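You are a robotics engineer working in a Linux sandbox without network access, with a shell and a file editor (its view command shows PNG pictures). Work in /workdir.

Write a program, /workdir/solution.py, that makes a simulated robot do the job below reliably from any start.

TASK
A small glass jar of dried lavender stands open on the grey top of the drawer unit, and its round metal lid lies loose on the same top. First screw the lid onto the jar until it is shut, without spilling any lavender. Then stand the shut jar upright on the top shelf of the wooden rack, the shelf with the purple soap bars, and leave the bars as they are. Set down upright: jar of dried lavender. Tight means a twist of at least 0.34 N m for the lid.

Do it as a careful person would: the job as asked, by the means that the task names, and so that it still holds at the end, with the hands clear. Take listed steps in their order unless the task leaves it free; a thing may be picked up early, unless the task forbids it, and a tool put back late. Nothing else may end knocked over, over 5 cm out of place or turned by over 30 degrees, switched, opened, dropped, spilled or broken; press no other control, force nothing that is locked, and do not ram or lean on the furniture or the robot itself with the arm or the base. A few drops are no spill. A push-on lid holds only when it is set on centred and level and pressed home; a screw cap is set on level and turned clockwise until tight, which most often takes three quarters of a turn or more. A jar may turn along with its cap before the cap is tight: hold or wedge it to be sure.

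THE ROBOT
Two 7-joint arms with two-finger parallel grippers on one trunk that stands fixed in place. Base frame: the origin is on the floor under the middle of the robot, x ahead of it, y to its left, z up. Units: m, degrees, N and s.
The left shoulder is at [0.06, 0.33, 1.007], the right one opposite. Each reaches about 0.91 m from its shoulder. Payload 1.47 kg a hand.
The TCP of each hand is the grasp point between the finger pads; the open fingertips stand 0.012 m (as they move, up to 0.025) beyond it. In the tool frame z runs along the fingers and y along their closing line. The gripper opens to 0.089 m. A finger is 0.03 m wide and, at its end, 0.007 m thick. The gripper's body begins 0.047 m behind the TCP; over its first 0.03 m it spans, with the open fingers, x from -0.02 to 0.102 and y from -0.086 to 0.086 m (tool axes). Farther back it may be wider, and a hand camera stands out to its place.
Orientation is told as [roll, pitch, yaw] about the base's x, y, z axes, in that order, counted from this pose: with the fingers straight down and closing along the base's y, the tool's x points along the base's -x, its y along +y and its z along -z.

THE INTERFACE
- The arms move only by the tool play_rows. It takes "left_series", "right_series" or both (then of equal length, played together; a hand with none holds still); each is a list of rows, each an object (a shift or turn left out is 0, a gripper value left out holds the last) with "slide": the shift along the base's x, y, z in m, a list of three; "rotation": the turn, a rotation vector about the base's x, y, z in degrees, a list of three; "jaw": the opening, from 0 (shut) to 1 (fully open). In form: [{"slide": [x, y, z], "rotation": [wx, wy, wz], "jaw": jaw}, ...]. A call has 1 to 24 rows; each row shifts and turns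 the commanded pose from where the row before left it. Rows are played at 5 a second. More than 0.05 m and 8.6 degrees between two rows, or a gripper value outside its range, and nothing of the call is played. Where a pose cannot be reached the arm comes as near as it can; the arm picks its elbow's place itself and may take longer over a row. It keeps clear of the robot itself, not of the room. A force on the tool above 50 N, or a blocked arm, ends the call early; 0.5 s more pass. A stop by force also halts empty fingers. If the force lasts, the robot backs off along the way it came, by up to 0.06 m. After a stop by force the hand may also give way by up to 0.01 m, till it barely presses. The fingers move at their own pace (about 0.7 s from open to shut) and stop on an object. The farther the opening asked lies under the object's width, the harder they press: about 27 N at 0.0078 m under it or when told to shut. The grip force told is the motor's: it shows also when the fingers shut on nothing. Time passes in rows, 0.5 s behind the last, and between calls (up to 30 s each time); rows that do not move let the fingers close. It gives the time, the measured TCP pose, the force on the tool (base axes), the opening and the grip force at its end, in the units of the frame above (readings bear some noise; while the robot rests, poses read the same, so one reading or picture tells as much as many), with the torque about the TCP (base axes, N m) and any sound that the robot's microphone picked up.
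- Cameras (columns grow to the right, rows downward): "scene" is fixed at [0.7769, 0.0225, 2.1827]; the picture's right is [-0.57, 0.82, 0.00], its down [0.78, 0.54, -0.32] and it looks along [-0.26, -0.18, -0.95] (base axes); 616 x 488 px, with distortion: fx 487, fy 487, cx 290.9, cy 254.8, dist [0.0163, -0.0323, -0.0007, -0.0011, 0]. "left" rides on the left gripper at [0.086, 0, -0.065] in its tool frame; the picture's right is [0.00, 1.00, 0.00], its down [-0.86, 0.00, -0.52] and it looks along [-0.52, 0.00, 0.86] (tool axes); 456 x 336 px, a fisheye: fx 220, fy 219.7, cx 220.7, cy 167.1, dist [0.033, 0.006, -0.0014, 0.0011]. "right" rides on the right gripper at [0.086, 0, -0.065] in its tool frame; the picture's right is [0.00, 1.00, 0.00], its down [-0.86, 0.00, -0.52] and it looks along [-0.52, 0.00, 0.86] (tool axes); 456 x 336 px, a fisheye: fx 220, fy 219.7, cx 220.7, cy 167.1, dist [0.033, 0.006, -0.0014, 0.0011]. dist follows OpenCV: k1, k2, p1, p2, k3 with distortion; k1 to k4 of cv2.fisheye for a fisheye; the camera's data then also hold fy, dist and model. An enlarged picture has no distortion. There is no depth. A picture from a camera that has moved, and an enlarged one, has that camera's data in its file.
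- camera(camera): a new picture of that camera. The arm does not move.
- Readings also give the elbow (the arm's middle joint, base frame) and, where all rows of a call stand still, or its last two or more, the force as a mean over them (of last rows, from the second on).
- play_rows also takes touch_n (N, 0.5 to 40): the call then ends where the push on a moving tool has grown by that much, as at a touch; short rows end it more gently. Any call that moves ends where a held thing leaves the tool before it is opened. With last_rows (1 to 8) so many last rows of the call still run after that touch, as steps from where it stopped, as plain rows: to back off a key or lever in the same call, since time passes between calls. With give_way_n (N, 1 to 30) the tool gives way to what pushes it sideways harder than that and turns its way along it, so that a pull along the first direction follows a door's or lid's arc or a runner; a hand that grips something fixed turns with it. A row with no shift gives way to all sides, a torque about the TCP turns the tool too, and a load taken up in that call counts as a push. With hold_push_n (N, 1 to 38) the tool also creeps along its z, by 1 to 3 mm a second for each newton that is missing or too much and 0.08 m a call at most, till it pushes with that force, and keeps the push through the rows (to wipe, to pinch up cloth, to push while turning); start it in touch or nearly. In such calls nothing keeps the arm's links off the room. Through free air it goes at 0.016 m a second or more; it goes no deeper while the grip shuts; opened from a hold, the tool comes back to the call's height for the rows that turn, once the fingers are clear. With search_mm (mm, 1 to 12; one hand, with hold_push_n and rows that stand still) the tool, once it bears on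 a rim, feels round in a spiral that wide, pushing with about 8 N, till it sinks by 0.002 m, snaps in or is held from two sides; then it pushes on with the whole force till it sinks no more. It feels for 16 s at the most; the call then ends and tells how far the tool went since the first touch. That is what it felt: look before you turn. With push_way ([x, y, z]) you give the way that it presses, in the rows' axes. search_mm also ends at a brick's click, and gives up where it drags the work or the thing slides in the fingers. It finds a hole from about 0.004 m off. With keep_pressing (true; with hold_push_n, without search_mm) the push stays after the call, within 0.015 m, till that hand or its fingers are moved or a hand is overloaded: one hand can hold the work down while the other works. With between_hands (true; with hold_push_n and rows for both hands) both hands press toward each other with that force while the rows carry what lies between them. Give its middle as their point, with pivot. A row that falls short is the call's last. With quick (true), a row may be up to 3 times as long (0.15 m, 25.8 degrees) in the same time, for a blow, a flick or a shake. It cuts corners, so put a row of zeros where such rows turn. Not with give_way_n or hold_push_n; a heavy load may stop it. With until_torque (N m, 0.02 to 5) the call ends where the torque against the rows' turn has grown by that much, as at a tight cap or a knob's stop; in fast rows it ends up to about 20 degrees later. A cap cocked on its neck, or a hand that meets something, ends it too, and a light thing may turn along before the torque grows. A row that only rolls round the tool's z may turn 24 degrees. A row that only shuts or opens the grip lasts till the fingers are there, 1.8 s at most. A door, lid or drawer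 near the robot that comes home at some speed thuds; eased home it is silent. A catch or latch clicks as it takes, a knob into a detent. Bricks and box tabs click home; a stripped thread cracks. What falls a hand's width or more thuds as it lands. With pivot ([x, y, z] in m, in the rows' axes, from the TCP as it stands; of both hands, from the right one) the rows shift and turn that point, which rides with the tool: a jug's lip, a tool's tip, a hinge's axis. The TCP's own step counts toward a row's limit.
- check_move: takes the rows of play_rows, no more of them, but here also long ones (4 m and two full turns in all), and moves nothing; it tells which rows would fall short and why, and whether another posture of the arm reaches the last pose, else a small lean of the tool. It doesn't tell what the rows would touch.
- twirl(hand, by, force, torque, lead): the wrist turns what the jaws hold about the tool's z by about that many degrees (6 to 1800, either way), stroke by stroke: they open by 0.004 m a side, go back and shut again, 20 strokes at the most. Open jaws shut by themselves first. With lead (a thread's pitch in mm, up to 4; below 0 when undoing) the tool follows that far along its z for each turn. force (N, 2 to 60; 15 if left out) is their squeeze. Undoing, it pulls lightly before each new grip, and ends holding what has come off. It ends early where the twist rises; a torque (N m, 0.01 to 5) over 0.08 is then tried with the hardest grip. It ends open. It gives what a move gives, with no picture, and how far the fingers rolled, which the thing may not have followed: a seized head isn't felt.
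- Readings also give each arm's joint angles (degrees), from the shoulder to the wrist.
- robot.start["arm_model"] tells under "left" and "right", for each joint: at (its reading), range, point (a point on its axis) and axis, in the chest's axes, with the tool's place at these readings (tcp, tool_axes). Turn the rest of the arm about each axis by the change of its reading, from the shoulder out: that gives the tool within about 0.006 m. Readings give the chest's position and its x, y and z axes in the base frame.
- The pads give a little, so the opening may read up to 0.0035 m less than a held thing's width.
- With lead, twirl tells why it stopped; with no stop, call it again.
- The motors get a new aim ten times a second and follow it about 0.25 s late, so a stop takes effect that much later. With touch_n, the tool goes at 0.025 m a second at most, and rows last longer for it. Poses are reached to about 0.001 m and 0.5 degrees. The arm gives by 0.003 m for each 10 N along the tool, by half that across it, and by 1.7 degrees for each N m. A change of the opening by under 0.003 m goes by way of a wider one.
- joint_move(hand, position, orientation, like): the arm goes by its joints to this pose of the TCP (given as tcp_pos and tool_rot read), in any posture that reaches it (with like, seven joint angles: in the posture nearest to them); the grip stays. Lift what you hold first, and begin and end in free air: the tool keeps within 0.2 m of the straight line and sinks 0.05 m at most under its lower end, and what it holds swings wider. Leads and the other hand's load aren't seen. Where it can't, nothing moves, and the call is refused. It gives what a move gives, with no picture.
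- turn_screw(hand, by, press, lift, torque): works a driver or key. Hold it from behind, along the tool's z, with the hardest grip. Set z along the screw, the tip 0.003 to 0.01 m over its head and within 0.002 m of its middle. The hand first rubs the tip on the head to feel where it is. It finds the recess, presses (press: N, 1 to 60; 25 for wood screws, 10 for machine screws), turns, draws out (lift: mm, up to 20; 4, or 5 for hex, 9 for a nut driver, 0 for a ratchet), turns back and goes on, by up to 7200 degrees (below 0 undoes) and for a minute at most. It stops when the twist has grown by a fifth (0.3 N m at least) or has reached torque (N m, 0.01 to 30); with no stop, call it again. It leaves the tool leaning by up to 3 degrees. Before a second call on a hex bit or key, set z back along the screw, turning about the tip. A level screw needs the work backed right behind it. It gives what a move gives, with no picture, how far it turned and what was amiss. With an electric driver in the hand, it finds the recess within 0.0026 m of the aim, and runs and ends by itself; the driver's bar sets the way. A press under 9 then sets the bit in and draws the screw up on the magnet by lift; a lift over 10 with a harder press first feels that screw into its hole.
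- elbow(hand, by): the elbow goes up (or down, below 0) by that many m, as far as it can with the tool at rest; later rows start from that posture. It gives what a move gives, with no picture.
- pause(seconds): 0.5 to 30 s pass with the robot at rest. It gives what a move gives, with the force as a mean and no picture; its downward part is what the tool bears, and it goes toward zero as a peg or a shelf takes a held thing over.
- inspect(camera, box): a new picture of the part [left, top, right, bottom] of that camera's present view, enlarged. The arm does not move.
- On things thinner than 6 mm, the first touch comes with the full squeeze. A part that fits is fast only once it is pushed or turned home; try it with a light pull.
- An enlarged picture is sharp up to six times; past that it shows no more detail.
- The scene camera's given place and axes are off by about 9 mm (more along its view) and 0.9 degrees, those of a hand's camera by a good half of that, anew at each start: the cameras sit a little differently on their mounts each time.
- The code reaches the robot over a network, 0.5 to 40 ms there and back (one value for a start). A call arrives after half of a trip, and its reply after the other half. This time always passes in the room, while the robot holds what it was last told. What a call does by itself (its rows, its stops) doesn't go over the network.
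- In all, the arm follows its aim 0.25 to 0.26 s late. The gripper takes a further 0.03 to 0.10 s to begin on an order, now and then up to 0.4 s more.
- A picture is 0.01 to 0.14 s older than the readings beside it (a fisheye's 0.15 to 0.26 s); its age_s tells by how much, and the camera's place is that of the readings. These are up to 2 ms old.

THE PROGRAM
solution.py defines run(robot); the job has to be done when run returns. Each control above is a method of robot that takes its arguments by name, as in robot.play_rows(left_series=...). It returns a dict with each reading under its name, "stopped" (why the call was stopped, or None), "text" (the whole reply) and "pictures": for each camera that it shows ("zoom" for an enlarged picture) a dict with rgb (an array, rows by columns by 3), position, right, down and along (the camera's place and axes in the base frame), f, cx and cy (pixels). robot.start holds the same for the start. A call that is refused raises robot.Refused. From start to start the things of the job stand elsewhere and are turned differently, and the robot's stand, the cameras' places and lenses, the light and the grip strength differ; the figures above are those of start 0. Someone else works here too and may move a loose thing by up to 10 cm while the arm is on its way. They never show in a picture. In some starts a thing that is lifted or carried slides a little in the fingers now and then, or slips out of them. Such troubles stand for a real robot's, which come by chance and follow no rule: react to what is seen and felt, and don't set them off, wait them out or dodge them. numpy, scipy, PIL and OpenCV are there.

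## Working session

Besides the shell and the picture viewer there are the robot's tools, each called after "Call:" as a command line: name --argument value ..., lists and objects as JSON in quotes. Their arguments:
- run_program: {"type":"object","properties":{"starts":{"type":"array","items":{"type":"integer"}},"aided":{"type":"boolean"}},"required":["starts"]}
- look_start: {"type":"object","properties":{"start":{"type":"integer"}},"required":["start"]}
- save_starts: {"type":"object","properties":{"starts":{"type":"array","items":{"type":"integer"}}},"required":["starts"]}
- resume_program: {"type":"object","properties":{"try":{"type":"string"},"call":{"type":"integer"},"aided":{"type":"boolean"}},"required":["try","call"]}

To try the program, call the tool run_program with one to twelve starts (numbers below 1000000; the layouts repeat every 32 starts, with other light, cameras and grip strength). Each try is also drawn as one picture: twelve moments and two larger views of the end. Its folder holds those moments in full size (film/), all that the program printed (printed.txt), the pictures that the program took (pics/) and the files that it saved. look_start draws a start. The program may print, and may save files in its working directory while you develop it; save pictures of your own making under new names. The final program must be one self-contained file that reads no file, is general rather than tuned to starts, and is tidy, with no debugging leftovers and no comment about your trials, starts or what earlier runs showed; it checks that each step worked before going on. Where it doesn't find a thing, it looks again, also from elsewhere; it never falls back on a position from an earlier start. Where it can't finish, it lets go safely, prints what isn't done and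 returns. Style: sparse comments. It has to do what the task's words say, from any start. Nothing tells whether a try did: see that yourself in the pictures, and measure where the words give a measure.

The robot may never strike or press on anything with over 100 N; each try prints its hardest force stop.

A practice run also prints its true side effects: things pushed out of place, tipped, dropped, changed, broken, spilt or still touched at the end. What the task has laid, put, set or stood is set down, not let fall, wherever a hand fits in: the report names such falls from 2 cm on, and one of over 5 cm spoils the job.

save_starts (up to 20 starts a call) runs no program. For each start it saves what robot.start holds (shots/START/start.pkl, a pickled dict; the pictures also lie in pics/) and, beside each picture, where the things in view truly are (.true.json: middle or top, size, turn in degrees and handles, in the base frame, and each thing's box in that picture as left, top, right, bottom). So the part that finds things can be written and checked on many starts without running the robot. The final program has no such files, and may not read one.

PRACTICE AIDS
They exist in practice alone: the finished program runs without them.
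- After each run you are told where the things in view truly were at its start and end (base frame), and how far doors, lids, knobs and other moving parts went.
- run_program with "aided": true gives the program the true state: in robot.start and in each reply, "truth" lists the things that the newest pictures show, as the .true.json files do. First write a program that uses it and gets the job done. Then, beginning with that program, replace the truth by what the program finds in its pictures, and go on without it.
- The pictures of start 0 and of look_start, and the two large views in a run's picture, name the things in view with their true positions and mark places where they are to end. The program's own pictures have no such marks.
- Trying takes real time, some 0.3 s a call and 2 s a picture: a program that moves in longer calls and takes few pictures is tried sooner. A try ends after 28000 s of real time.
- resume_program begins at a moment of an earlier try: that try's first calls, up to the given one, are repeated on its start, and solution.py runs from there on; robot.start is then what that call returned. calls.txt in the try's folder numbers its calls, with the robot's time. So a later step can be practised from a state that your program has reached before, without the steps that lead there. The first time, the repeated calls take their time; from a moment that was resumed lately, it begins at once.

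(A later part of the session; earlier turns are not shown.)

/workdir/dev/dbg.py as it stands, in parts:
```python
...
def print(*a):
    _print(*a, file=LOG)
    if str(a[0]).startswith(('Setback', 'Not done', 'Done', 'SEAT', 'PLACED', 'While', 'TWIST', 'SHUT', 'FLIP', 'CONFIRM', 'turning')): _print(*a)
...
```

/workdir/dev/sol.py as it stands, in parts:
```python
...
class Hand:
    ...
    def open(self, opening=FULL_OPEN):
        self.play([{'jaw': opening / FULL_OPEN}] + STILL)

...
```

Call:
run_program --starts '[437,438,439,440,441,442,443,444,445,446,447]' --aided false

```text
start 437: the program ran to its end; ended at 245 s after 167 calls; force stops 0; side effects: none; picture: runs/041_start437/film.png
truly, at the start (base frame, m): jar of lavender middle [0.529, 0.226, 0.946], turned -5.0 degrees; top shelf of the curing rack top [0.79, -0.325, 1.25], turned -90.0 degrees; lavender soap bar middle [0.602, -0.36, 1.281], turned -95.0 degrees; charcoal swirl soap bar middle [0.606, -0.358, 1.031], turned -91.0 degrees; charcoal swirl soap bar middle [0.6, -0.247, 1.031], turned -92.0 degrees; lavender soap bar middle [0.673, -0.361, 1.281], turned -90.0 degrees; charcoal swirl soap bar middle [0.672, -0.247, 1.031], turned -84.0 degrees; charcoal swirl soap bar middle [0.68, -0.36, 1.031], turned -85.0 degrees; round charcoal soap middle [0.59, 0.361, 0.912], turned -20.0 degrees; round charcoal soap middle [0.59, 0.445, 0.912], turned -90.0 degrees; lavender soap bar middle [0.747, -0.254, 1.281], turned -95.0 degrees
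truly, at the end (base frame, m): jar of lavender middle [0.655, -0.235, 1.296], turned -44.0 degrees; top shelf of the curing rack top [0.79, -0.325, 1.25], turned -90.0 degrees; lid middle [0.655, -0.235, 1.339], turned 30.0 degrees; lavender soap bar middle [0.602, -0.36, 1.281], turned -95.0 degrees; lavender soap bar middle [0.673, -0.361, 1.281], turned -90.0 degrees; lavender soap bar middle [0.747, -0.254, 1.281], turned -95.0 degrees; lavender soap bar middle [0.826, -0.253, 1.281], turned -93.0 degrees; lavender soap bar middle [0.83, -0.36, 1.281], turned -90.0 degrees; lavender soap bar middle [0.895, -0.25, 1.281], turned -88.0 degrees; charcoal swirl soap bar middle [0.6, -0.247, 1.031], turned -92.0 degrees; lavender soap bar middle [0.91, -0.36, 1.28], turned -90.0 degrees; charcoal swirl soap bar middle [0.672, -0.247, 1.031], turned -84.0 degrees; charcoal swirl soap bar middle [0.606, -0.358, 1.031], turned -91.0 degrees; round charcoal soap middle [0.59, 0.361, 0.912], turned -20.0 degrees; charcoal swirl soap bar middle [0.68, -0.36, 1.031], turned -85.0 degrees; charcoal swirl soap bar middle [0.749, -0.254, 1.031], turned -87.0 degrees
truly, parts that move: top base unit drawer slides from 0 (shut) to 475 (open) mm: 0 at the start, 0 to 0 on the way, 0 at the end; second base unit drawer slides from 0 (shut) to 475 (open) mm: 0 at the start, 0 to 0 on the way, 0 at the end
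Done: the lid is tight (0.48 N m) and the jar stands on the top shelf.

start 438: the program ran to its end; ended at 291 s after 212 calls; force stops 0; side effects: none; picture: runs/041_start438/film.png
truly, at the start (base frame, m): jar of lavender middle [0.433, 0.103, 0.946], turned 70.0 degrees; top shelf of the curing rack top [0.69, -0.325, 1.25], turned -90.0 degrees; lavender soap bar middle [0.502, -0.36, 1.281], turned -95.0 degrees; lavender soap bar middle [0.573, -0.361, 1.281], turned -90.0 degrees; charcoal swirl soap bar middle [0.506, -0.358, 1.031], turned -91.0 degrees; charcoal swirl soap bar middle [0.5, -0.247, 1.031], turned -92.0 degrees; charcoal swirl soap bar middle [0.58, -0.36, 1.031], turned -85.0 degrees; charcoal swirl soap bar middle [0.572, -0.247, 1.031], turned -84.0 degrees; lavender soap bar middle [0.647, -0.254, 1.281], turned -95.0 degrees; round charcoal soap middle [0.49, 0.347, 0.912], turned -20.0 degrees; round charcoal soap middle [0.49, 0.431, 0.912], turned -90.0 degrees; charcoal swirl soap bar middle [0.649, -0.254, 1.031], turned -87.0 degrees; round charcoal soap middle [0.57, 0.339, 0.912], turned 120.0 degrees; lavender soap bar middle [0.73, -0.36, 1.281], turned -90.0 degrees; lavender soap bar middle [0.726, -0.253, 1.281], turned -93.0 degrees; round charcoal soap middle [0.57, 0.423, 0.912], turned 50.0 degrees
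truly, at the end (base frame, m): jar of lavender middle [0.554, -0.241, 1.296], turned 25.0 degrees; top shelf of the curing rack top [0.69, -0.325, 1.25], turned -90.0 degrees; lid middle [0.554, -0.241, 1.339], turned 27.0 degrees; lavender soap bar middle [0.502, -0.36, 1.281], turned -95.0 degrees; lavender soap bar middle [0.573, -0.361, 1.281], turned -90.0 degrees; lavender soap bar middle [0.647, -0.254, 1.281], turned -95.0 degrees; lavender soap bar middle [0.726, -0.253, 1.281], turned -93.0 degrees; lavender soap bar middle [0.73, -0.36, 1.281], turned -90.0 degrees; round charcoal soap middle [0.49, 0.347, 0.912], turned -20.0 degrees; lavender soap bar middle [0.795, -0.25, 1.281], turned -88.0 degrees; round charcoal soap middle [0.49, 0.431, 0.912], turned -90.0 degrees; charcoal swirl soap bar middle [0.5, -0.247, 1.031], turned -92.0 degrees; lavender soap bar middle [0.81, -0.36, 1.28], turned -90.0 degrees; round charcoal soap middle [0.57, 0.339, 0.912], turned 120.0 degrees; charcoal swirl soap bar middle [0.572, -0.247, 1.031], turned -84.0 degrees; charcoal swirl soap bar middle [0.506, -0.358, 1.031], turned -91.0 degrees
truly, parts that move: top base unit drawer slides from 0 (shut) to 475 (open) mm: 0 at the start, 0 to 0 on the way, 0 at the end; second base unit drawer slides from 0 (shut) to 475 (open) mm: 0 at the start, 0 to 0 on the way, 0 at the end
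Setback: the jar slipped or touched something while it was carried.
Setback: the jar slipped or touched something while it was carried.
Done: the lid is tight (0.52 N m) and the jar stands on the top shelf.

start 439: the program ran to its end; ended at 223 s after 150 calls; force stops 0; side effects: none; picture: runs/041_start439/film.png
truly, at the start (base frame, m): jar of lavender middle [0.672, 0.138, 0.946], turned 39.0 degrees; top shelf of the curing rack top [0.69, -0.325, 1.25], turned -90.0 degrees; lavender soap bar middle [0.502, -0.36, 1.281], turned -95.0 degrees; lavender soap bar middle [0.573, -0.361, 1.281], turned -90.0 degrees; charcoal swirl soap bar middle [0.506, -0.358, 1.031], turned -91.0 degrees; charcoal swirl soap bar middle [0.5, -0.247, 1.031], turned -92.0 degrees; charcoal swirl soap bar middle [0.58, -0.36, 1.031], turned -85.0 degrees; charcoal swirl soap bar middle [0.572, -0.247, 1.031], turned -84.0 degrees; lavender soap bar middle [0.647, -0.254, 1.281], turned -95.0 degrees; round charcoal soap middle [0.49, 0.367, 0.912], turned -20.0 degrees; round charcoal soap middle [0.49, 0.451, 0.912], turned -90.0 degrees; charcoal swirl soap bar middle [0.649, -0.254, 1.031], turned -87.0 degrees; round charcoal soap middle [0.57, 0.359, 0.912], turned 120.0 degrees; lavender soap bar middle [0.73, -0.36, 1.281], turned -90.0 degrees; lavender soap bar middle [0.726, -0.253, 1.281], turned -93.0 degrees; round charcoal soap middle [0.57, 0.443, 0.912], turned 50.0 degrees
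truly, at the end (base frame, m): jar of lavender middle [0.558, -0.233, 1.296], turned -5.0 degrees; top shelf of the curing rack top [0.69, -0.325, 1.25], turned -90.0 degrees; lid middle [0.558, -0.233, 1.339], turned 30.0 degrees; lavender soap bar middle [0.502, -0.36, 1.281], turned -95.0 degrees; lavender soap bar middle [0.573, -0.361, 1.281], turned -90.0 degrees; lavender soap bar middle [0.647, -0.254, 1.281], turned -95.0 degrees; lavender soap bar middle [0.726, -0.253, 1.281], turned -93.0 degrees; lavender soap bar middle [0.73, -0.36, 1.281], turned -90.0 degrees; lavender soap bar middle [0.795, -0.25, 1.281], turned -88.0 degrees; round charcoal soap middle [0.49, 0.367, 0.912], turned -20.0 degrees; round charcoal soap middle [0.49, 0.451, 0.912], turned -90.0 degrees; charcoal swirl soap bar middle [0.5, -0.247, 1.031], turned -92.0 degrees; lavender soap bar middle [0.81, -0.36, 1.28], turned -90.0 degrees; charcoal swirl soap bar middle [0.572, -0.247, 1.031], turned -84.0 degrees; round charcoal soap middle [0.57, 0.359, 0.912], turned 120.0 degrees; charcoal swirl soap bar middle [0.506, -0.358, 1.031], turned -91.0 degrees
truly, parts that move: top base unit drawer slides from 0 (shut) to 475 (open) mm: 0 at the start, 0 to 0 on the way, 0 at the end; second base unit drawer slides from 0 (shut) to 475 (open) mm: 0 at the start, 0 to 0 on the way, 0 at the end
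Done: the lid is tight (0.54 N m) and the jar stands on the top shelf.

start 440: the program ran to its end; ended at 282 s after 197 calls; force stops 0; side effects: none; picture: runs/041_start440/film.png
truly, at the start (base frame, m): jar of lavender middle [0.494, 0.139, 0.946], turned -156.0 degrees; top shelf of the curing rack top [0.69, -0.325, 1.25], turned -90.0 degrees; lavender soap bar middle [0.502, -0.36, 1.281], turned -95.0 degrees; lavender soap bar middle [0.573, -0.361, 1.281], turned -90.0 degrees; charcoal swirl soap bar middle [0.506, -0.358, 1.031], turned -91.0 degrees; charcoal swirl soap bar middle [0.5, -0.247, 1.031], turned -92.0 degrees; charcoal swirl soap bar middle [0.58, -0.36, 1.031], turned -85.0 degrees; charcoal swirl soap bar middle [0.572, -0.247, 1.031], turned -84.0 degrees; lavender soap bar middle [0.647, -0.254, 1.281], turned -95.0 degrees; round charcoal soap middle [0.524, 0.306, 0.912], turned -20.0 degrees; round charcoal soap middle [0.524, 0.39, 0.912], turned -90.0 degrees; charcoal swirl soap bar middle [0.649, -0.254, 1.031], turned -87.0 degrees; lavender soap bar middle [0.73, -0.36, 1.281], turned -90.0 degrees; lavender soap bar middle [0.726, -0.253, 1.281], turned -93.0 degrees; round charcoal soap middle [0.604, 0.298, 0.912], turned 120.0 degrees; round charcoal soap middle [0.604, 0.382, 0.912], turned 50.0 degrees
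truly, at the end (base frame, m): jar of lavender middle [0.551, -0.236, 1.296], turned 157.0 degrees; top shelf of the curing rack top [0.69, -0.325, 1.25], turned -90.0 degrees; lid middle [0.551, -0.236, 1.339], turned 29.0 degrees; lavender soap bar middle [0.502, -0.36, 1.281], turned -95.0 degrees; lavender soap bar middle [0.573, -0.361, 1.281], turned -90.0 degrees; lavender soap bar middle [0.647, -0.254, 1.281], turned -95.0 degrees; lavender soap bar middle [0.726, -0.253, 1.281], turned -93.0 degrees; lavender soap bar middle [0.73, -0.36, 1.281], turned -90.0 degrees; lavender soap bar middle [0.795, -0.25, 1.281], turned -88.0 degrees; round charcoal soap middle [0.524, 0.306, 0.912], turned -20.0 degrees; round charcoal soap middle [0.524, 0.39, 0.912], turned -90.0 degrees; charcoal swirl soap bar middle [0.5, -0.247, 1.031], turned -92.0 degrees; lavender soap bar middle [0.81, -0.36, 1.28], turned -90.0 degrees; charcoal swirl soap bar middle [0.572, -0.247, 1.031], turned -84.0 degrees; charcoal swirl soap bar middle [0.506, -0.358, 1.031], turned -91.0 degrees; charcoal swirl soap bar middle [0.58, -0.36, 1.031], turned -85.0 degrees
truly, parts that move: top base unit drawer slides from 0 (shut) to 475 (open) mm: 0 at the start, 0 to 0 on the way, 0 at the end; second base unit drawer slides from 0 (shut) to 475 (open) mm: 0 at the start, 0 to 0 on the way, 0 at the end; spray bottle of alcohol trigger turns from 0 (shut) to 20 (open) degrees: -0 at the start, -0 to -0 on the way, -0 at the end
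Setback: the right hand has no good hold of the jar.
Done: the lid is tight (0.54 N m) and the jar stands on the top shelf.

start 441: the program ran to its end; ended at 224 s after 152 calls; force stops 0; side effects: none; picture: runs/041_start441/film.png
truly, at the start (base frame, m): jar of lavender middle [0.51, 0.153, 0.946], turned 22.0 degrees; top shelf of the curing rack top [0.69, -0.325, 1.25], turned -90.0 degrees; lavender soap bar middle [0.502, -0.36, 1.281], turned -95.0 degrees; lavender soap bar middle [0.573, -0.361, 1.281], turned -90.0 degrees; charcoal swirl soap bar middle [0.506, -0.358, 1.031], turned -91.0 degrees; charcoal swirl soap bar middle [0.5, -0.247, 1.031], turned -92.0 degrees; charcoal swirl soap bar middle [0.58, -0.36, 1.031], turned -85.0 degrees; charcoal swirl soap bar middle [0.572, -0.247, 1.031], turned -84.0 degrees; lavender soap bar middle [0.647, -0.254, 1.281], turned -95.0 degrees; round charcoal soap middle [0.49, 0.343, 0.912], turned -20.0 degrees; round charcoal soap middle [0.49, 0.427, 0.912], turned -90.0 degrees; charcoal swirl soap bar middle [0.649, -0.254, 1.031], turned -87.0 degrees; round charcoal soap middle [0.57, 0.335, 0.912], turned 120.0 degrees; lavender soap bar middle [0.73, -0.36, 1.281], turned -90.0 degrees; round charcoal soap middle [0.57, 0.419, 0.912], turned 50.0 degrees; lavender soap bar middle [0.726, -0.253, 1.281], turned -93.0 degrees
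truly, at the end (base frame, m): jar of lavender middle [0.558, -0.227, 1.296], turned -21.0 degrees; top shelf of the curing rack top [0.69, -0.325, 1.25], turned -90.0 degrees; lid middle [0.558, -0.227, 1.339], turned 31.0 degrees; lavender soap bar middle [0.502, -0.36, 1.281], turned -95.0 degrees; lavender soap bar middle [0.573, -0.361, 1.281], turned -90.0 degrees; lavender soap bar middle [0.647, -0.254, 1.281], turned -95.0 degrees; lavender soap bar middle [0.726, -0.253, 1.281], turned -93.0 degrees; lavender soap bar middle [0.73, -0.36, 1.281], turned -90.0 degrees; round charcoal soap middle [0.49, 0.343, 0.912], turned -20.0 degrees; lavender soap bar middle [0.795, -0.25, 1.281], turned -88.0 degrees; round charcoal soap middle [0.49, 0.427, 0.912], turned -90.0 degrees; charcoal swirl soap bar middle [0.5, -0.247, 1.031], turned -92.0 degrees; lavender soap bar middle [0.81, -0.36, 1.28], turned -90.0 degrees; round charcoal soap middle [0.57, 0.335, 0.912], turned 120.0 degrees; charcoal swirl soap bar middle [0.572, -0.247, 1.031], turned -84.0 degrees; round charcoal soap middle [0.57, 0.419, 0.912], turned 50.0 degrees
truly, parts that move: top base unit drawer slides from 0 (shut) to 475 (open) mm: 0 at the start, 0 to 0 on the way, 0 at the end; second base unit drawer slides from 0 (shut) to 475 (open) mm: 0 at the start, 0 to 0 on the way, 0 at the end
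Done: the lid is tight (0.54 N m) and the jar stands on the top shelf.

start 442: the program ran to its end; ended at 225 s after 160 calls; force stops 0; side effects: none; picture: runs/041_start442/film.png
truly, at the start (base frame, m): jar of lavender middle [0.435, 0.122, 0.946], turned -136.0 degrees; top shelf of the curing rack top [0.69, -0.325, 1.25], turned -90.0 degrees; lavender soap bar middle [0.502, -0.36, 1.281], turned -95.0 degrees; lavender soap bar middle [0.573, -0.361, 1.281], turned -90.0 degrees; charcoal swirl soap bar middle [0.506, -0.358, 1.031], turned -91.0 degrees; charcoal swirl soap bar middle [0.5, -0.247, 1.031], turned -92.0 degrees; charcoal swirl soap bar middle [0.58, -0.36, 1.031], turned -85.0 degrees; charcoal swirl soap bar middle [0.572, -0.247, 1.031], turned -84.0 degrees; lavender soap bar middle [0.647, -0.254, 1.281], turned -95.0 degrees; round charcoal soap middle [0.49, 0.362, 0.912], turned -20.0 degrees; round charcoal soap middle [0.49, 0.446, 0.912], turned -90.0 degrees; charcoal swirl soap bar middle [0.649, -0.254, 1.031], turned -87.0 degrees; round charcoal soap middle [0.57, 0.354, 0.912], turned 120.0 degrees; lavender soap bar middle [0.73, -0.36, 1.281], turned -90.0 degrees; lavender soap bar middle [0.726, -0.253, 1.281], turned -93.0 degrees; round charcoal soap middle [0.57, 0.438, 0.912], turned 50.0 degrees
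truly, at the end (base frame, m): jar of lavender middle [0.557, -0.241, 1.296], turned 175.0 degrees; top shelf of the curing rack top [0.69, -0.325, 1.25], turned -90.0 degrees; lid middle [0.557, -0.241, 1.339], turned 24.0 degrees; lavender soap bar middle [0.502, -0.36, 1.281], turned -95.0 degrees; lavender soap bar middle [0.573, -0.361, 1.281], turned -90.0 degrees; lavender soap bar middle [0.647, -0.254, 1.281], turned -95.0 degrees; lavender soap bar middle [0.726, -0.253, 1.281], turned -93.0 degrees; lavender soap bar middle [0.73, -0.36, 1.281], turned -90.0 degrees; round charcoal soap middle [0.49, 0.362, 0.912], turned -20.0 degrees; lavender soap bar middle [0.795, -0.25, 1.281], turned -88.0 degrees; round charcoal soap middle [0.49, 0.446, 0.912], turned -90.0 degrees; charcoal swirl soap bar middle [0.5, -0.247, 1.031], turned -92.0 degrees; lavender soap bar middle [0.81, -0.36, 1.28], turned -90.0 degrees; charcoal swirl soap bar middle [0.572, -0.247, 1.031], turned -84.0 degrees; round charcoal soap middle [0.57, 0.354, 0.912], turned 120.0 degrees; charcoal swirl soap bar middle [0.506, -0.358, 1.031], turned -91.0 degrees
truly, parts that move: top base unit drawer slides from 0 (shut) to 475 (open) mm: 0 at the start, 0 to 0 on the way, 0 at the end; second base unit drawer slides from 0 (shut) to 475 (open) mm: 0 at the start, 0 to 0 on the way, 0 at the end
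Done: the lid is tight (0.59 N m) and the jar stands on the top shelf.

start 443: the program ran to its end; ended at 232 s after 158 calls; force stops 0; side effects: none; picture: runs/041_start443/film.png
truly, at the start (base frame, m): jar of lavender middle [0.716, 0.19, 0.946], turned -150.0 degrees; top shelf of the curing rack top [0.69, -0.325, 1.25], turned -90.0 degrees; lavender soap bar middle [0.502, -0.36, 1.281], turned -95.0 degrees; lavender soap bar middle [0.573, -0.361, 1.281], turned -90.0 degrees; charcoal swirl soap bar middle [0.506, -0.358, 1.031], turned -91.0 degrees; charcoal swirl soap bar middle [0.5, -0.247, 1.031], turned -92.0 degrees; charcoal swirl soap bar middle [0.58, -0.36, 1.031], turned -85.0 degrees; charcoal swirl soap bar middle [0.572, -0.247, 1.031], turned -84.0 degrees; lavender soap bar middle [0.647, -0.254, 1.281], turned -95.0 degrees; round charcoal soap middle [0.49, 0.361, 0.912], turned -20.0 degrees; round charcoal soap middle [0.49, 0.445, 0.912], turned -90.0 degrees; charcoal swirl soap bar middle [0.649, -0.254, 1.031], turned -87.0 degrees; round charcoal soap middle [0.57, 0.353, 0.912], turned 120.0 degrees; lavender soap bar middle [0.73, -0.36, 1.281], turned -90.0 degrees; lavender soap bar middle [0.726, -0.253, 1.281], turned -93.0 degrees; round charcoal soap middle [0.57, 0.437, 0.912], turned 50.0 degrees
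truly, at the end (base frame, m): jar of lavender middle [0.565, -0.248, 1.296], turned 163.0 degrees; top shelf of the curing rack top [0.69, -0.325, 1.25], turned -90.0 degrees; lid middle [0.565, -0.248, 1.339], turned 28.0 degrees; lavender soap bar middle [0.502, -0.36, 1.281], turned -95.0 degrees; lavender soap bar middle [0.573, -0.361, 1.281], turned -90.0 degrees; lavender soap bar middle [0.647, -0.254, 1.281], turned -95.0 degrees; lavender soap bar middle [0.726, -0.253, 1.281], turned -93.0 degrees; lavender soap bar middle [0.73, -0.36, 1.281], turned -90.0 degrees; lavender soap bar middle [0.795, -0.25, 1.281], turned -88.0 degrees; round charcoal soap middle [0.49, 0.361, 0.912], turned -20.0 degrees; round charcoal soap middle [0.49, 0.445, 0.912], turned -90.0 degrees; lavender soap bar middle [0.81, -0.36, 1.28], turned -90.0 degrees; charcoal swirl soap bar middle [0.5, -0.247, 1.031], turned -92.0 degrees; charcoal swirl soap bar middle [0.572, -0.247, 1.031], turned -84.0 degrees; round charcoal soap middle [0.57, 0.353, 0.912], turned 120.0 degrees; charcoal swirl soap bar middle [0.506, -0.358, 1.031], turned -91.0 degrees
truly, parts that move: top base unit drawer slides from 0 (shut) to 475 (open) mm: 0 at the start, 0 to 0 on the way, 0 at the end; second base unit drawer slides from 0 (shut) to 475 (open) mm: 0 at the start, 0 to 0 on the way, 0 at the end
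Done: the lid is tight (0.53 N m) and the jar stands on the top shelf.

start 444: the program ran to its end; ended at 222 s after 152 calls; force stops 0; side effects: none; picture: runs/041_start444/film.png
truly, at the start (base frame, m): jar of lavender middle [0.503, 0.147, 0.946], turned -102.0 degrees; top shelf of the curing rack top [0.74, -0.325, 1.25], turned -90.0 degrees; lavender soap bar middle [0.552, -0.36, 1.281], turned -95.0 degrees; lavender soap bar middle [0.623, -0.361, 1.281], turned -90.0 degrees; charcoal swirl soap bar middle [0.556, -0.358, 1.031], turned -91.0 degrees; charcoal swirl soap bar middle [0.55, -0.247, 1.031], turned -92.0 degrees; charcoal swirl soap bar middle [0.63, -0.36, 1.031], turned -85.0 degrees; charcoal swirl soap bar middle [0.622, -0.247, 1.031], turned -84.0 degrees; lavender soap bar middle [0.697, -0.254, 1.281], turned -95.0 degrees; round charcoal soap middle [0.568, 0.306, 0.912], turned -20.0 degrees; round charcoal soap middle [0.568, 0.39, 0.912], turned -90.0 degrees; charcoal swirl soap bar middle [0.699, -0.254, 1.031], turned -87.0 degrees
truly, at the end (base frame, m): jar of lavender middle [0.615, -0.226, 1.296], turned -140.0 degrees; top shelf of the curing rack top [0.74, -0.325, 1.25], turned -90.0 degrees; lid middle [0.615, -0.226, 1.339], turned 14.0 degrees; lavender soap bar middle [0.552, -0.36, 1.281], turned -95.0 degrees; lavender soap bar middle [0.623, -0.361, 1.281], turned -90.0 degrees; lavender soap bar middle [0.697, -0.254, 1.281], turned -95.0 degrees; lavender soap bar middle [0.776, -0.253, 1.281], turned -93.0 degrees; lavender soap bar middle [0.78, -0.36, 1.281], turned -90.0 degrees; lavender soap bar middle [0.845, -0.25, 1.281], turned -88.0 degrees; lavender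 soap bar middle [0.86, -0.36, 1.28], turned -90.0 degrees; charcoal swirl soap bar middle [0.55, -0.247, 1.031], turned -92.0 degrees; charcoal swirl soap bar middle [0.622, -0.247, 1.031], turned -84.0 degrees; round charcoal soap middle [0.568, 0.306, 0.912], turned -20.0 degrees; round charcoal soap middle [0.568, 0.39, 0.912], turned -90.0 degrees; charcoal swirl soap bar middle [0.556, -0.358, 1.031], turned -91.0 degrees; charcoal swirl soap bar middle [0.63, -0.36, 1.031], turned -85.0 degrees
truly, parts that move: top base unit drawer slides from 0 (shut) to 475 (open) mm: 0 at the start, 0 to 0 on the way, 0 at the end; second base unit drawer slides from 0 (shut) to 475 (open) mm: 0 at the start, 0 to 0 on the way, 0 at the end
Done: the lid is tight (0.56 N m) and the jar stands on the top shelf.

start 445: the program ran to its end; ended at 235 s after 158 calls; force stops 0; side effects: none; picture: runs/041_start445/film.png
truly, at the start (base frame, m): jar of lavender middle [0.709, 0.155, 0.946], turned -170.0 degrees; top shelf of the curing rack top [0.69, -0.325, 1.25], turned -90.0 degrees; lavender soap bar middle [0.502, -0.36, 1.281], turned -95.0 degrees; lavender soap bar middle [0.573, -0.361, 1.281], turned -90.0 degrees; charcoal swirl soap bar middle [0.506, -0.358, 1.031], turned -91.0 degrees; charcoal swirl soap bar middle [0.5, -0.247, 1.031], turned -92.0 degrees; charcoal swirl soap bar middle [0.58, -0.36, 1.031], turned -85.0 degrees; charcoal swirl soap bar middle [0.572, -0.247, 1.031], turned -84.0 degrees; lavender soap bar middle [0.647, -0.254, 1.281], turned -95.0 degrees; round charcoal soap middle [0.49, 0.355, 0.912], turned -20.0 degrees; round charcoal soap middle [0.49, 0.439, 0.912], turned -90.0 degrees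; charcoal swirl soap bar middle [0.649, -0.254, 1.031], turned -87.0 degrees; round charcoal soap middle [0.57, 0.347, 0.912], turned 120.0 degrees; lavender soap bar middle [0.73, -0.36, 1.281], turned -90.0 degrees; lavender soap bar middle [0.726, -0.253, 1.281], turned -93.0 degrees; round charcoal soap middle [0.57, 0.431, 0.912], turned 50.0 degrees
truly, at the end (base frame, m): jar of lavender middle [0.552, -0.238, 1.296], turned 145.0 degrees; top shelf of the curing rack top [0.69, -0.325, 1.25], turned -90.0 degrees; lid middle [0.552, -0.238, 1.339], turned 30.0 degrees; lavender soap bar middle [0.502, -0.36, 1.281], turned -95.0 degrees; lavender soap bar middle [0.573, -0.361, 1.281], turned -90.0 degrees; lavender soap bar middle [0.647, -0.254, 1.281], turned -95.0 degrees; lavender soap bar middle [0.726, -0.253, 1.281], turned -93.0 degrees; lavender soap bar middle [0.73, -0.36, 1.281], turned -90.0 degrees; round charcoal soap middle [0.49, 0.355, 0.912], turned -20.0 degrees; lavender soap bar middle [0.795, -0.25, 1.281], turned -88.0 degrees; round charcoal soap middle [0.49, 0.439, 0.912], turned -90.0 degrees; charcoal swirl soap bar middle [0.5, -0.247, 1.031], turned -92.0 degrees; lavender soap bar middle [0.81, -0.36, 1.28], turned -90.0 degrees; charcoal swirl soap bar middle [0.572, -0.247, 1.031], turned -84.0 degrees; round charcoal soap middle [0.57, 0.347, 0.912], turned 120.0 degrees; charcoal swirl soap bar middle [0.506, -0.358, 1.031], turned -91.0 degrees
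truly, parts that move: top base unit drawer slides from 0 (shut) to 475 (open) mm: 0 at the start, 0 to 0 on the way, 0 at the end; second base unit drawer slides from 0 (shut) to 475 (open) mm: 0 at the start, 0 to 0 on the way, 0 at the end
Done: the lid is tight (0.54 N m) and the jar stands on the top shelf.

start 446: the program ran to its end; ended at 291 s after 201 calls; force stops 0; side effects: none; picture: runs/041_start446/film.png
truly, at the start (base frame, m): jar of lavender middle [0.702, 0.103, 0.946], turned -73.0 degrees; top shelf of the curing rack top [0.69, -0.325, 1.25], turned -90.0 degrees; lavender soap bar middle [0.502, -0.36, 1.281], turned -95.0 degrees; lavender soap bar middle [0.573, -0.361, 1.281], turned -90.0 degrees; charcoal swirl soap bar middle [0.506, -0.358, 1.031], turned -91.0 degrees; charcoal swirl soap bar middle [0.5, -0.247, 1.031], turned -92.0 degrees; charcoal swirl soap bar middle [0.58, -0.36, 1.031], turned -85.0 degrees; charcoal swirl soap bar middle [0.572, -0.247, 1.031], turned -84.0 degrees; lavender soap bar middle [0.647, -0.254, 1.281], turned -95.0 degrees; round charcoal soap middle [0.49, 0.355, 0.912], turned -90.0 degrees; round charcoal soap middle [0.49, 0.271, 0.912], turned -20.0 degrees; charcoal swirl soap bar middle [0.649, -0.254, 1.031], turned -87.0 degrees; round charcoal soap middle [0.57, 0.347, 0.912], turned 50.0 degrees; round charcoal soap middle [0.57, 0.263, 0.912], turned 120.0 degrees; lavender soap bar middle [0.73, -0.36, 1.281], turned -90.0 degrees; lavender soap bar middle [0.726, -0.253, 1.281], turned -93.0 degrees
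truly, at the end (base frame, m): jar of lavender middle [0.563, -0.232, 1.296], turned -121.0 degrees; top shelf of the curing rack top [0.69, -0.325, 1.25], turned -90.0 degrees; lid middle [0.563, -0.232, 1.339], turned 30.0 degrees; lavender soap bar middle [0.502, -0.36, 1.281], turned -95.0 degrees; lavender soap bar middle [0.573, -0.361, 1.281], turned -90.0 degrees; lavender soap bar middle [0.647, -0.254, 1.281], turned -95.0 degrees; lavender soap bar middle [0.726, -0.253, 1.281], turned -93.0 degrees; lavender soap bar middle [0.73, -0.36, 1.281], turned -90.0 degrees; lavender soap bar middle [0.795, -0.25, 1.281], turned -88.0 degrees; round charcoal soap middle [0.49, 0.355, 0.912], turned -90.0 degrees; round charcoal soap middle [0.49, 0.271, 0.912], turned -20.0 degrees; charcoal swirl soap bar middle [0.5, -0.247, 1.031], turned -92.0 degrees; lavender soap bar middle [0.81, -0.36, 1.28], turned -90.0 degrees; round charcoal soap middle [0.57, 0.347, 0.912], turned 50.0 degrees; charcoal swirl soap bar middle [0.572, -0.247, 1.031], turned -84.0 degrees; round charcoal soap middle [0.57, 0.263, 0.912], turned 120.0 degrees
truly, parts that move: top base unit drawer slides from 0 (shut) to 475 (open) mm: 0 at the start, 0 to 0 on the way, 0 at the end; second base unit drawer slides from 0 (shut) to 475 (open) mm: 0 at the start, 0 to 0 on the way, 0 at the end
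Setback: the left hand was stopped: stopped in row 10 (left hand): the held thing left the tool; the commanded pose is now the measured one.
Done: the lid is tight (0.51 N m) and the jar stands on the top shelf.

start 447: the program ran to its end; ended at 277 s after 184 calls; force stops 0; side effects: none; picture: runs/041_start447/film.png
truly, at the start (base frame, m): jar of lavender middle [0.632, 0.127, 0.946], turned -84.0 degrees; top shelf of the curing rack top [0.69, -0.325, 1.25], turned -90.0 degrees; lavender soap bar middle [0.502, -0.36, 1.281], turned -95.0 degrees; lavender soap bar middle [0.573, -0.361, 1.281], turned -90.0 degrees; charcoal swirl soap bar middle [0.506, -0.358, 1.031], turned -91.0 degrees; charcoal swirl soap bar middle [0.5, -0.247, 1.031], turned -92.0 degrees; charcoal swirl soap bar middle [0.58, -0.36, 1.031], turned -85.0 degrees; charcoal swirl soap bar middle [0.572, -0.247, 1.031], turned -84.0 degrees; lavender soap bar middle [0.647, -0.254, 1.281], turned -95.0 degrees; round charcoal soap middle [0.52, 0.306, 0.912], turned -20.0 degrees; round charcoal soap middle [0.52, 0.39, 0.912], turned -90.0 degrees; charcoal swirl soap bar middle [0.649, -0.254, 1.031], turned -87.0 degrees; lavender soap bar middle [0.73, -0.36, 1.281], turned -90.0 degrees; lavender soap bar middle [0.726, -0.253, 1.281], turned -93.0 degrees; round charcoal soap middle [0.6, 0.298, 0.912], turned 120.0 degrees; round charcoal soap middle [0.6, 0.382, 0.912], turned 50.0 degrees
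truly, at the end (base frame, m): jar of lavender middle [0.555, -0.237, 1.296], turned -117.0 degrees; top shelf of the curing rack top [0.69, -0.325, 1.25], turned -90.0 degrees; lid middle [0.555, -0.237, 1.339], turned 47.0 degrees; lavender soap bar middle [0.502, -0.36, 1.281], turned -95.0 degrees; lavender soap bar middle [0.573, -0.361, 1.281], turned -90.0 degrees; lavender soap bar middle [0.647, -0.254, 1.281], turned -95.0 degrees; lavender soap bar middle [0.726, -0.253, 1.281], turned -93.0 degrees; lavender soap bar middle [0.73, -0.36, 1.281], turned -90.0 degrees; lavender soap bar middle [0.795, -0.25, 1.281], turned -88.0 degrees; round charcoal soap middle [0.52, 0.306, 0.912], turned -20.0 degrees; round charcoal soap middle [0.52, 0.39, 0.912], turned -90.0 degrees; charcoal swirl soap bar middle [0.5, -0.247, 1.031], turned -92.0 degrees; lavender soap bar middle [0.81, -0.36, 1.28], turned -90.0 degrees; charcoal swirl soap bar middle [0.572, -0.247, 1.031], turned -84.0 degrees; charcoal swirl soap bar middle [0.506, -0.358, 1.031], turned -91.0 degrees; charcoal swirl soap bar middle [0.58, -0.36, 1.031], turned -85.0 degrees
truly, parts that move: top base unit drawer slides from 0 (shut) to 475 (open) mm: 0 at the start, 0 to 0 on the way, 0 at the end; second base unit drawer slides from 0 (shut) to 475 (open) mm: 0 at the start, 0 to 0 on the way, 0 at the end
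Setback: the right hand has no good hold of the jar.
Done: the lid is tight (0.48 N m) and the jar stands on the top shelf.
```

```bash
cd /workdir/runs; for d in 039_* 040_* 041_*; do cmp -s $d/solution.py ../solution.py || echo "DIFF $d"; done; grep -c Setback 039_*/printed.txt 040_*/printed.txt 041_*/printed.txt | grep -v ':0'; cat 039_*/printed.txt 040_*/printed.txt 041_*/printed.txt | grep -o '([0-9.]* N m)' | sort | sed -n '1p;$p'; head -5 041_start447/calls.txt | cut -c1-250; for s in 040_start428 040_start433 041_start440 041_start447; do echo == $s; cut -c1-110 $s/calls.txt | awk 'NR>100' | grep -n "right" | head -0; done; sed -n 125,165p 041_start447/calls.txt | cut -c1-170; ls 041_start447/pics | tail -30
```

```text
039_start416/printed.txt:1
039_start419/printed.txt:1
040_start428/printed.txt:3
040_start431/printed.txt:2
040_start433/printed.txt:2
040_start436/printed.txt:1
041_start438/printed.txt:2
041_start440/printed.txt:1
041_start446/printed.txt:1
041_start447/printed.txt:1
(0.47 N m)
(0.60 N m)
1 2.3 s joint_move
2 4.8 s joint_move
3 4.8 s camera
4 8.7 s play_rows
5 8.7 s camera
== 040_start428
== 040_start433
== 041_start440
== 041_start447
125 185.4 s play_rows
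126 185.4 s camera
127 186.6 s joint_move
128 187.8 s joint_move
129 189.2 s joint_move
130 190.7 s play_rows
131 190.7 s camera
132 194.3 s play_rows
133 195.4 s play_rows
134 196.7 s play_rows
135 201.4 s play_rows
136 202.7 s play_rows
137 204.0 s play_rows
138 209.3 s play_rows
139 210.5 s play_rows
140 211.8 s play_rows
141 213.5 s play_rows
142 214.4 s joint_move
143 215.4 s joint_move
144 217.2 s joint_move
145 218.3 s joint_move
146 223.6 s play_rows
147 226.3 s play_rows
148 226.3 s camera
149 226.3 s camera
150 226.3 s camera
151 229.5 s play_rows
152 229.5 s camera
153 231.1 s play_rows
154 231.1 s camera
155 231.1 s inspect
156 233.9 s play_rows
157 233.9 s camera
158 234.5 s camera
159 237.3 s play_rows
160 240.6 s joint_move
161 241.5 s joint_move
162 242.5 s joint_move
163 243.5 s joint_move
164 244.4 s joint_move
165 245.9 s play_rows
070_zoom.json
070_zoom.png
147_left.json
147_left.png
148_zoom.json
148_zoom.png
150_scene.json
150_scene.png
155_right.json
155_right.png
175_scene.json
175_scene.png
176_right.json
176_right.png
177_scene.json
177_scene.png
179_left.json
179_left.png
181_left.json
181_left.png
182_zoom.json
182_zoom.png
184_scene.json
184_scene.png
185_scene.json
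185_scene.png
193_right.json
193_right.png
213_scene.json
213_scene.png
```

View /workdir/runs/041_start438/film.png

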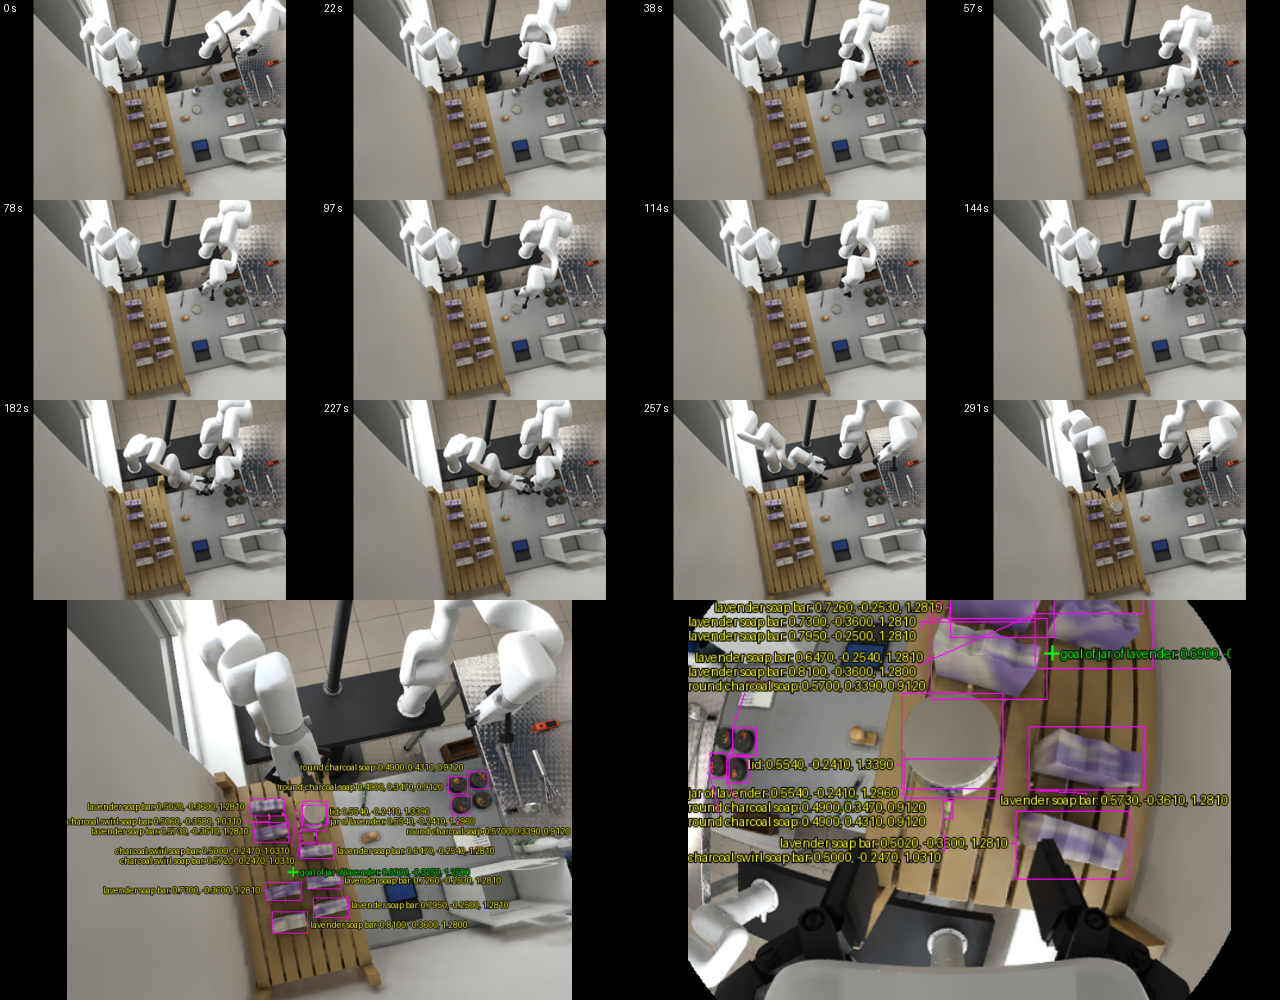

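View /workdir/runs/041_start447/film.png

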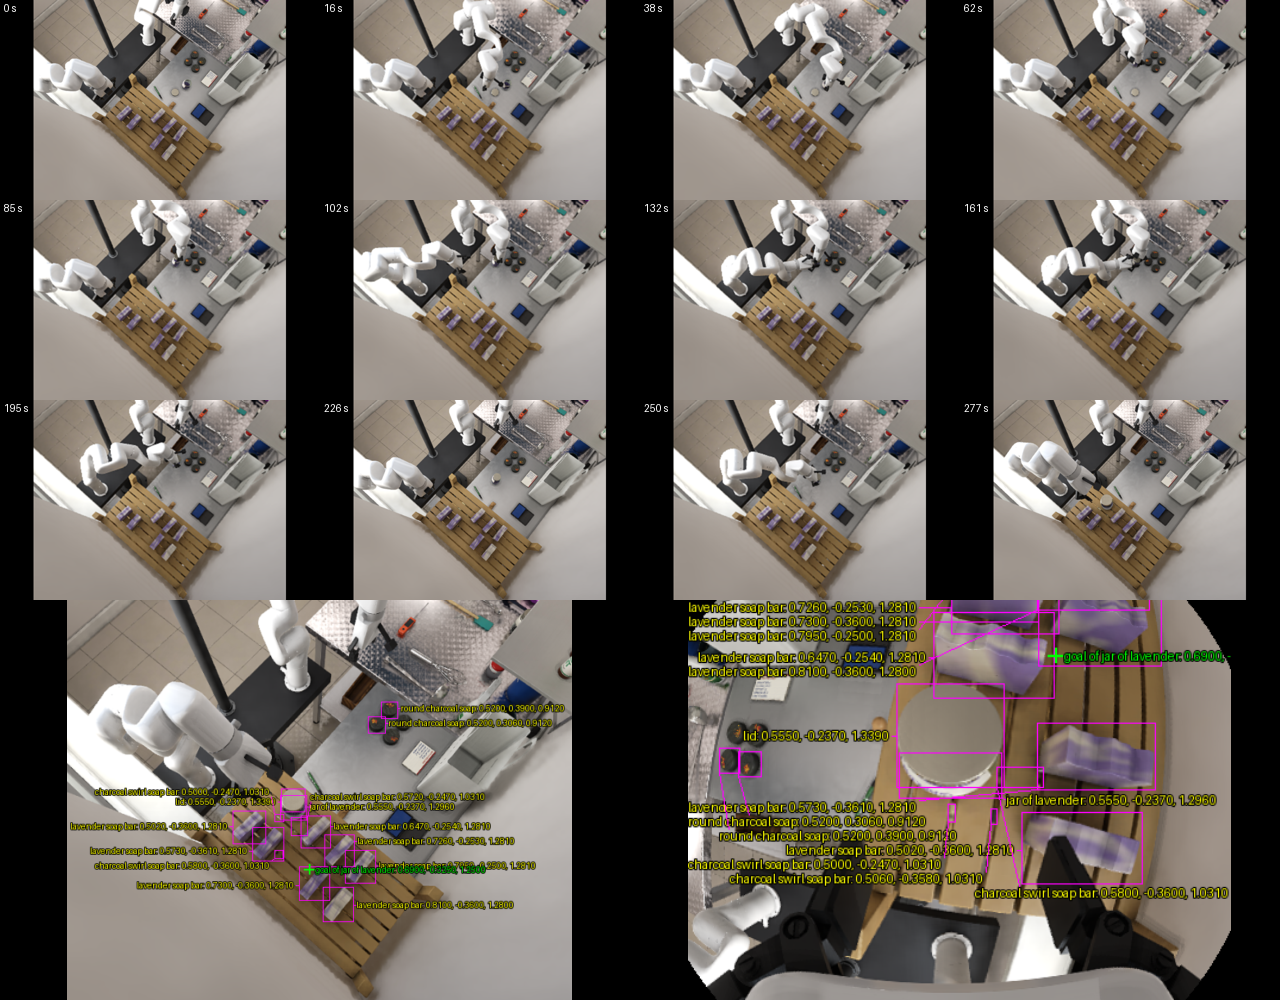

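```bash
cd /workdir/runs; python3 - <<'E'
import glob,os,json,re
from PIL import Image, ImageDraw
# rhythm of calls after each right-hand lift
for s in ['039_start416','040_start428','040_start431','040_start433','040_start436','041_start440','041_start447']:
    rows=[l.split() for l in open(s+'/calls.txt') if l.strip()]
    t=[float(r[1]) for r in rows]; k=[r[3] for r in rows]
    for i in range(4,len(k)-8):
        if k[i]=='camera' and k[i-1]=='play_rows' and k[i-2]=='joint_move' and k[i+1]=='play_rows' and t[i]>150:
            print(s, t[i], [(k[j][:2],round(t[j]-t[j-1],1)) for j in range(i+1,i+9)])
# zoomed looks in the tries where the left hand lost something
W=150; sheets=[]
for s in ['039_start419','040_start428','041_start446']:
    fs=sorted(glob.glob(s+'/pics/*_zoom.png'))[:22]
    sheet=Image.new('RGB',(W*11,W*2+14))
    d=ImageDraw.Draw(sheet); d.text((2,1),s)
    for n,f in enumerate(fs):
        sheet.paste(Image.open(f).convert('RGB').resize((W,W)),(n%11*W,14+n//11*W)); d.text((n%11*W+2,16+n//11*W),os.path.basename(f)[:3],fill='yellow')
    sheets.append(sheet)
out=Image.new('RGB',(W*11,sum(s.height for s in sheets)))
y=0
for s in sheets: out.paste(s,(0,y)); y+=s.height
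out.save('/workdir/dev/last_zooms.png')
E
```

```text
039_start416 198.4 [('pl', 3.8), ('pl', 1.1), ('pl', 1.6), ('pl', 3.0), ('pl', 1.3), ('pl', 1.4), ('pl', 1.1), ('jo', 1.0)]
039_start416 242.2 [('pl', 3.6), ('pl', 1.1), ('pl', 1.1), ('pl', 1.6), ('pl', 3.3), ('jo', 1.7), ('jo', 0.9), ('jo', 1.1)]
040_start428 310.2 [('pl', 3.8), ('pl', 1.1), ('pl', 1.5), ('pl', 4.2), ('pl', 1.3), ('pl', 1.3), ('pl', 5.4), ('pl', 1.4)]
040_start428 364.4 [('pl', 3.6), ('pl', 1.1), ('pl', 1.6), ('pl', 2.7), ('pl', 1.1), ('pl', 1.1), ('jo', 1.0), ('jo', 1.0)]
040_start428 406.8 [('pl', 3.6), ('pl', 1.2), ('pl', 1.1), ('pl', 1.3), ('pl', 3.1), ('jo', 1.1), ('jo', 0.9), ('jo', 0.9)]
040_start431 216.7 [('pl', 3.8), ('pl', 1.1), ('pl', 1.3), ('pl', 4.3), ('pl', 1.3), ('pl', 1.3), ('jo', 1.0), ('jo', 1.1)]
040_start431 264.5 [('pl', 3.8), ('pl', 1.1), ('pl', 1.5), ('pl', 3.1), ('pl', 1.1), ('pl', 1.2), ('jo', 0.9), ('jo', 1.0)]
040_start431 306.7 [('pl', 3.8), ('pl', 1.1), ('pl', 1.1), ('pl', 1.5), ('pl', 3.2), ('jo', 1.6), ('jo', 1.1), ('jo', 1.0)]
040_start433 200.5 [('pl', 3.8), ('pl', 1.1), ('pl', 1.1), ('pl', 1.4), ('pl', 4.1), ('pl', 1.4), ('pl', 1.3), ('pl', 5.0)]
040_start433 254.0 [('pl', 3.8), ('pl', 1.2), ('pl', 1.5), ('pl', 3.1), ('pl', 1.2), ('pl', 1.1), ('jo', 1.2), ('jo', 1.0)]
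040_start433 297.4 [('pl', 3.8), ('pl', 1.1), ('pl', 1.6), ('pl', 3.1), ('jo', 1.1), ('jo', 0.9), ('jo', 1.0), ('jo', 1.1)]
040_start436 189.5 [('pl', 3.7), ('pl', 1.6), ('pl', 3.7), ('pl', 1.3), ('pl', 1.3), ('jo', 1.0), ('jo', 1.0), ('jo', 1.0)]
040_start436 231.7 [('pl', 3.8), ('pl', 1.5), ('pl', 3.2), ('jo', 0.8), ('jo', 0.9), ('jo', 1.0), ('jo', 0.9), ('jo', 1.3)]
041_start440 190.9 [('pl', 3.6), ('pl', 1.1), ('pl', 1.5), ('pl', 4.7), ('pl', 1.3), ('pl', 1.3), ('pl', 5.3), ('pl', 1.0)]
041_start440 254.0 [('pl', 3.5), ('pl', 1.1), ('pl', 1.5), ('pl', 2.9), ('jo', 0.9), ('jo', 0.9), ('jo', 0.9), ('jo', 1.0)]
041_start447 190.7 [('pl', 3.6), ('pl', 1.1), ('pl', 1.3), ('pl', 4.7), ('pl', 1.3), ('pl', 1.3), ('pl', 5.3), ('pl', 1.2)]
041_start447 245.9 [('pl', 3.8), ('pl', 1.1), ('pl', 1.1), ('pl', 1.5), ('pl', 2.9), ('jo', 0.8), ('jo', 1.7), ('jo', 1.1)]
```

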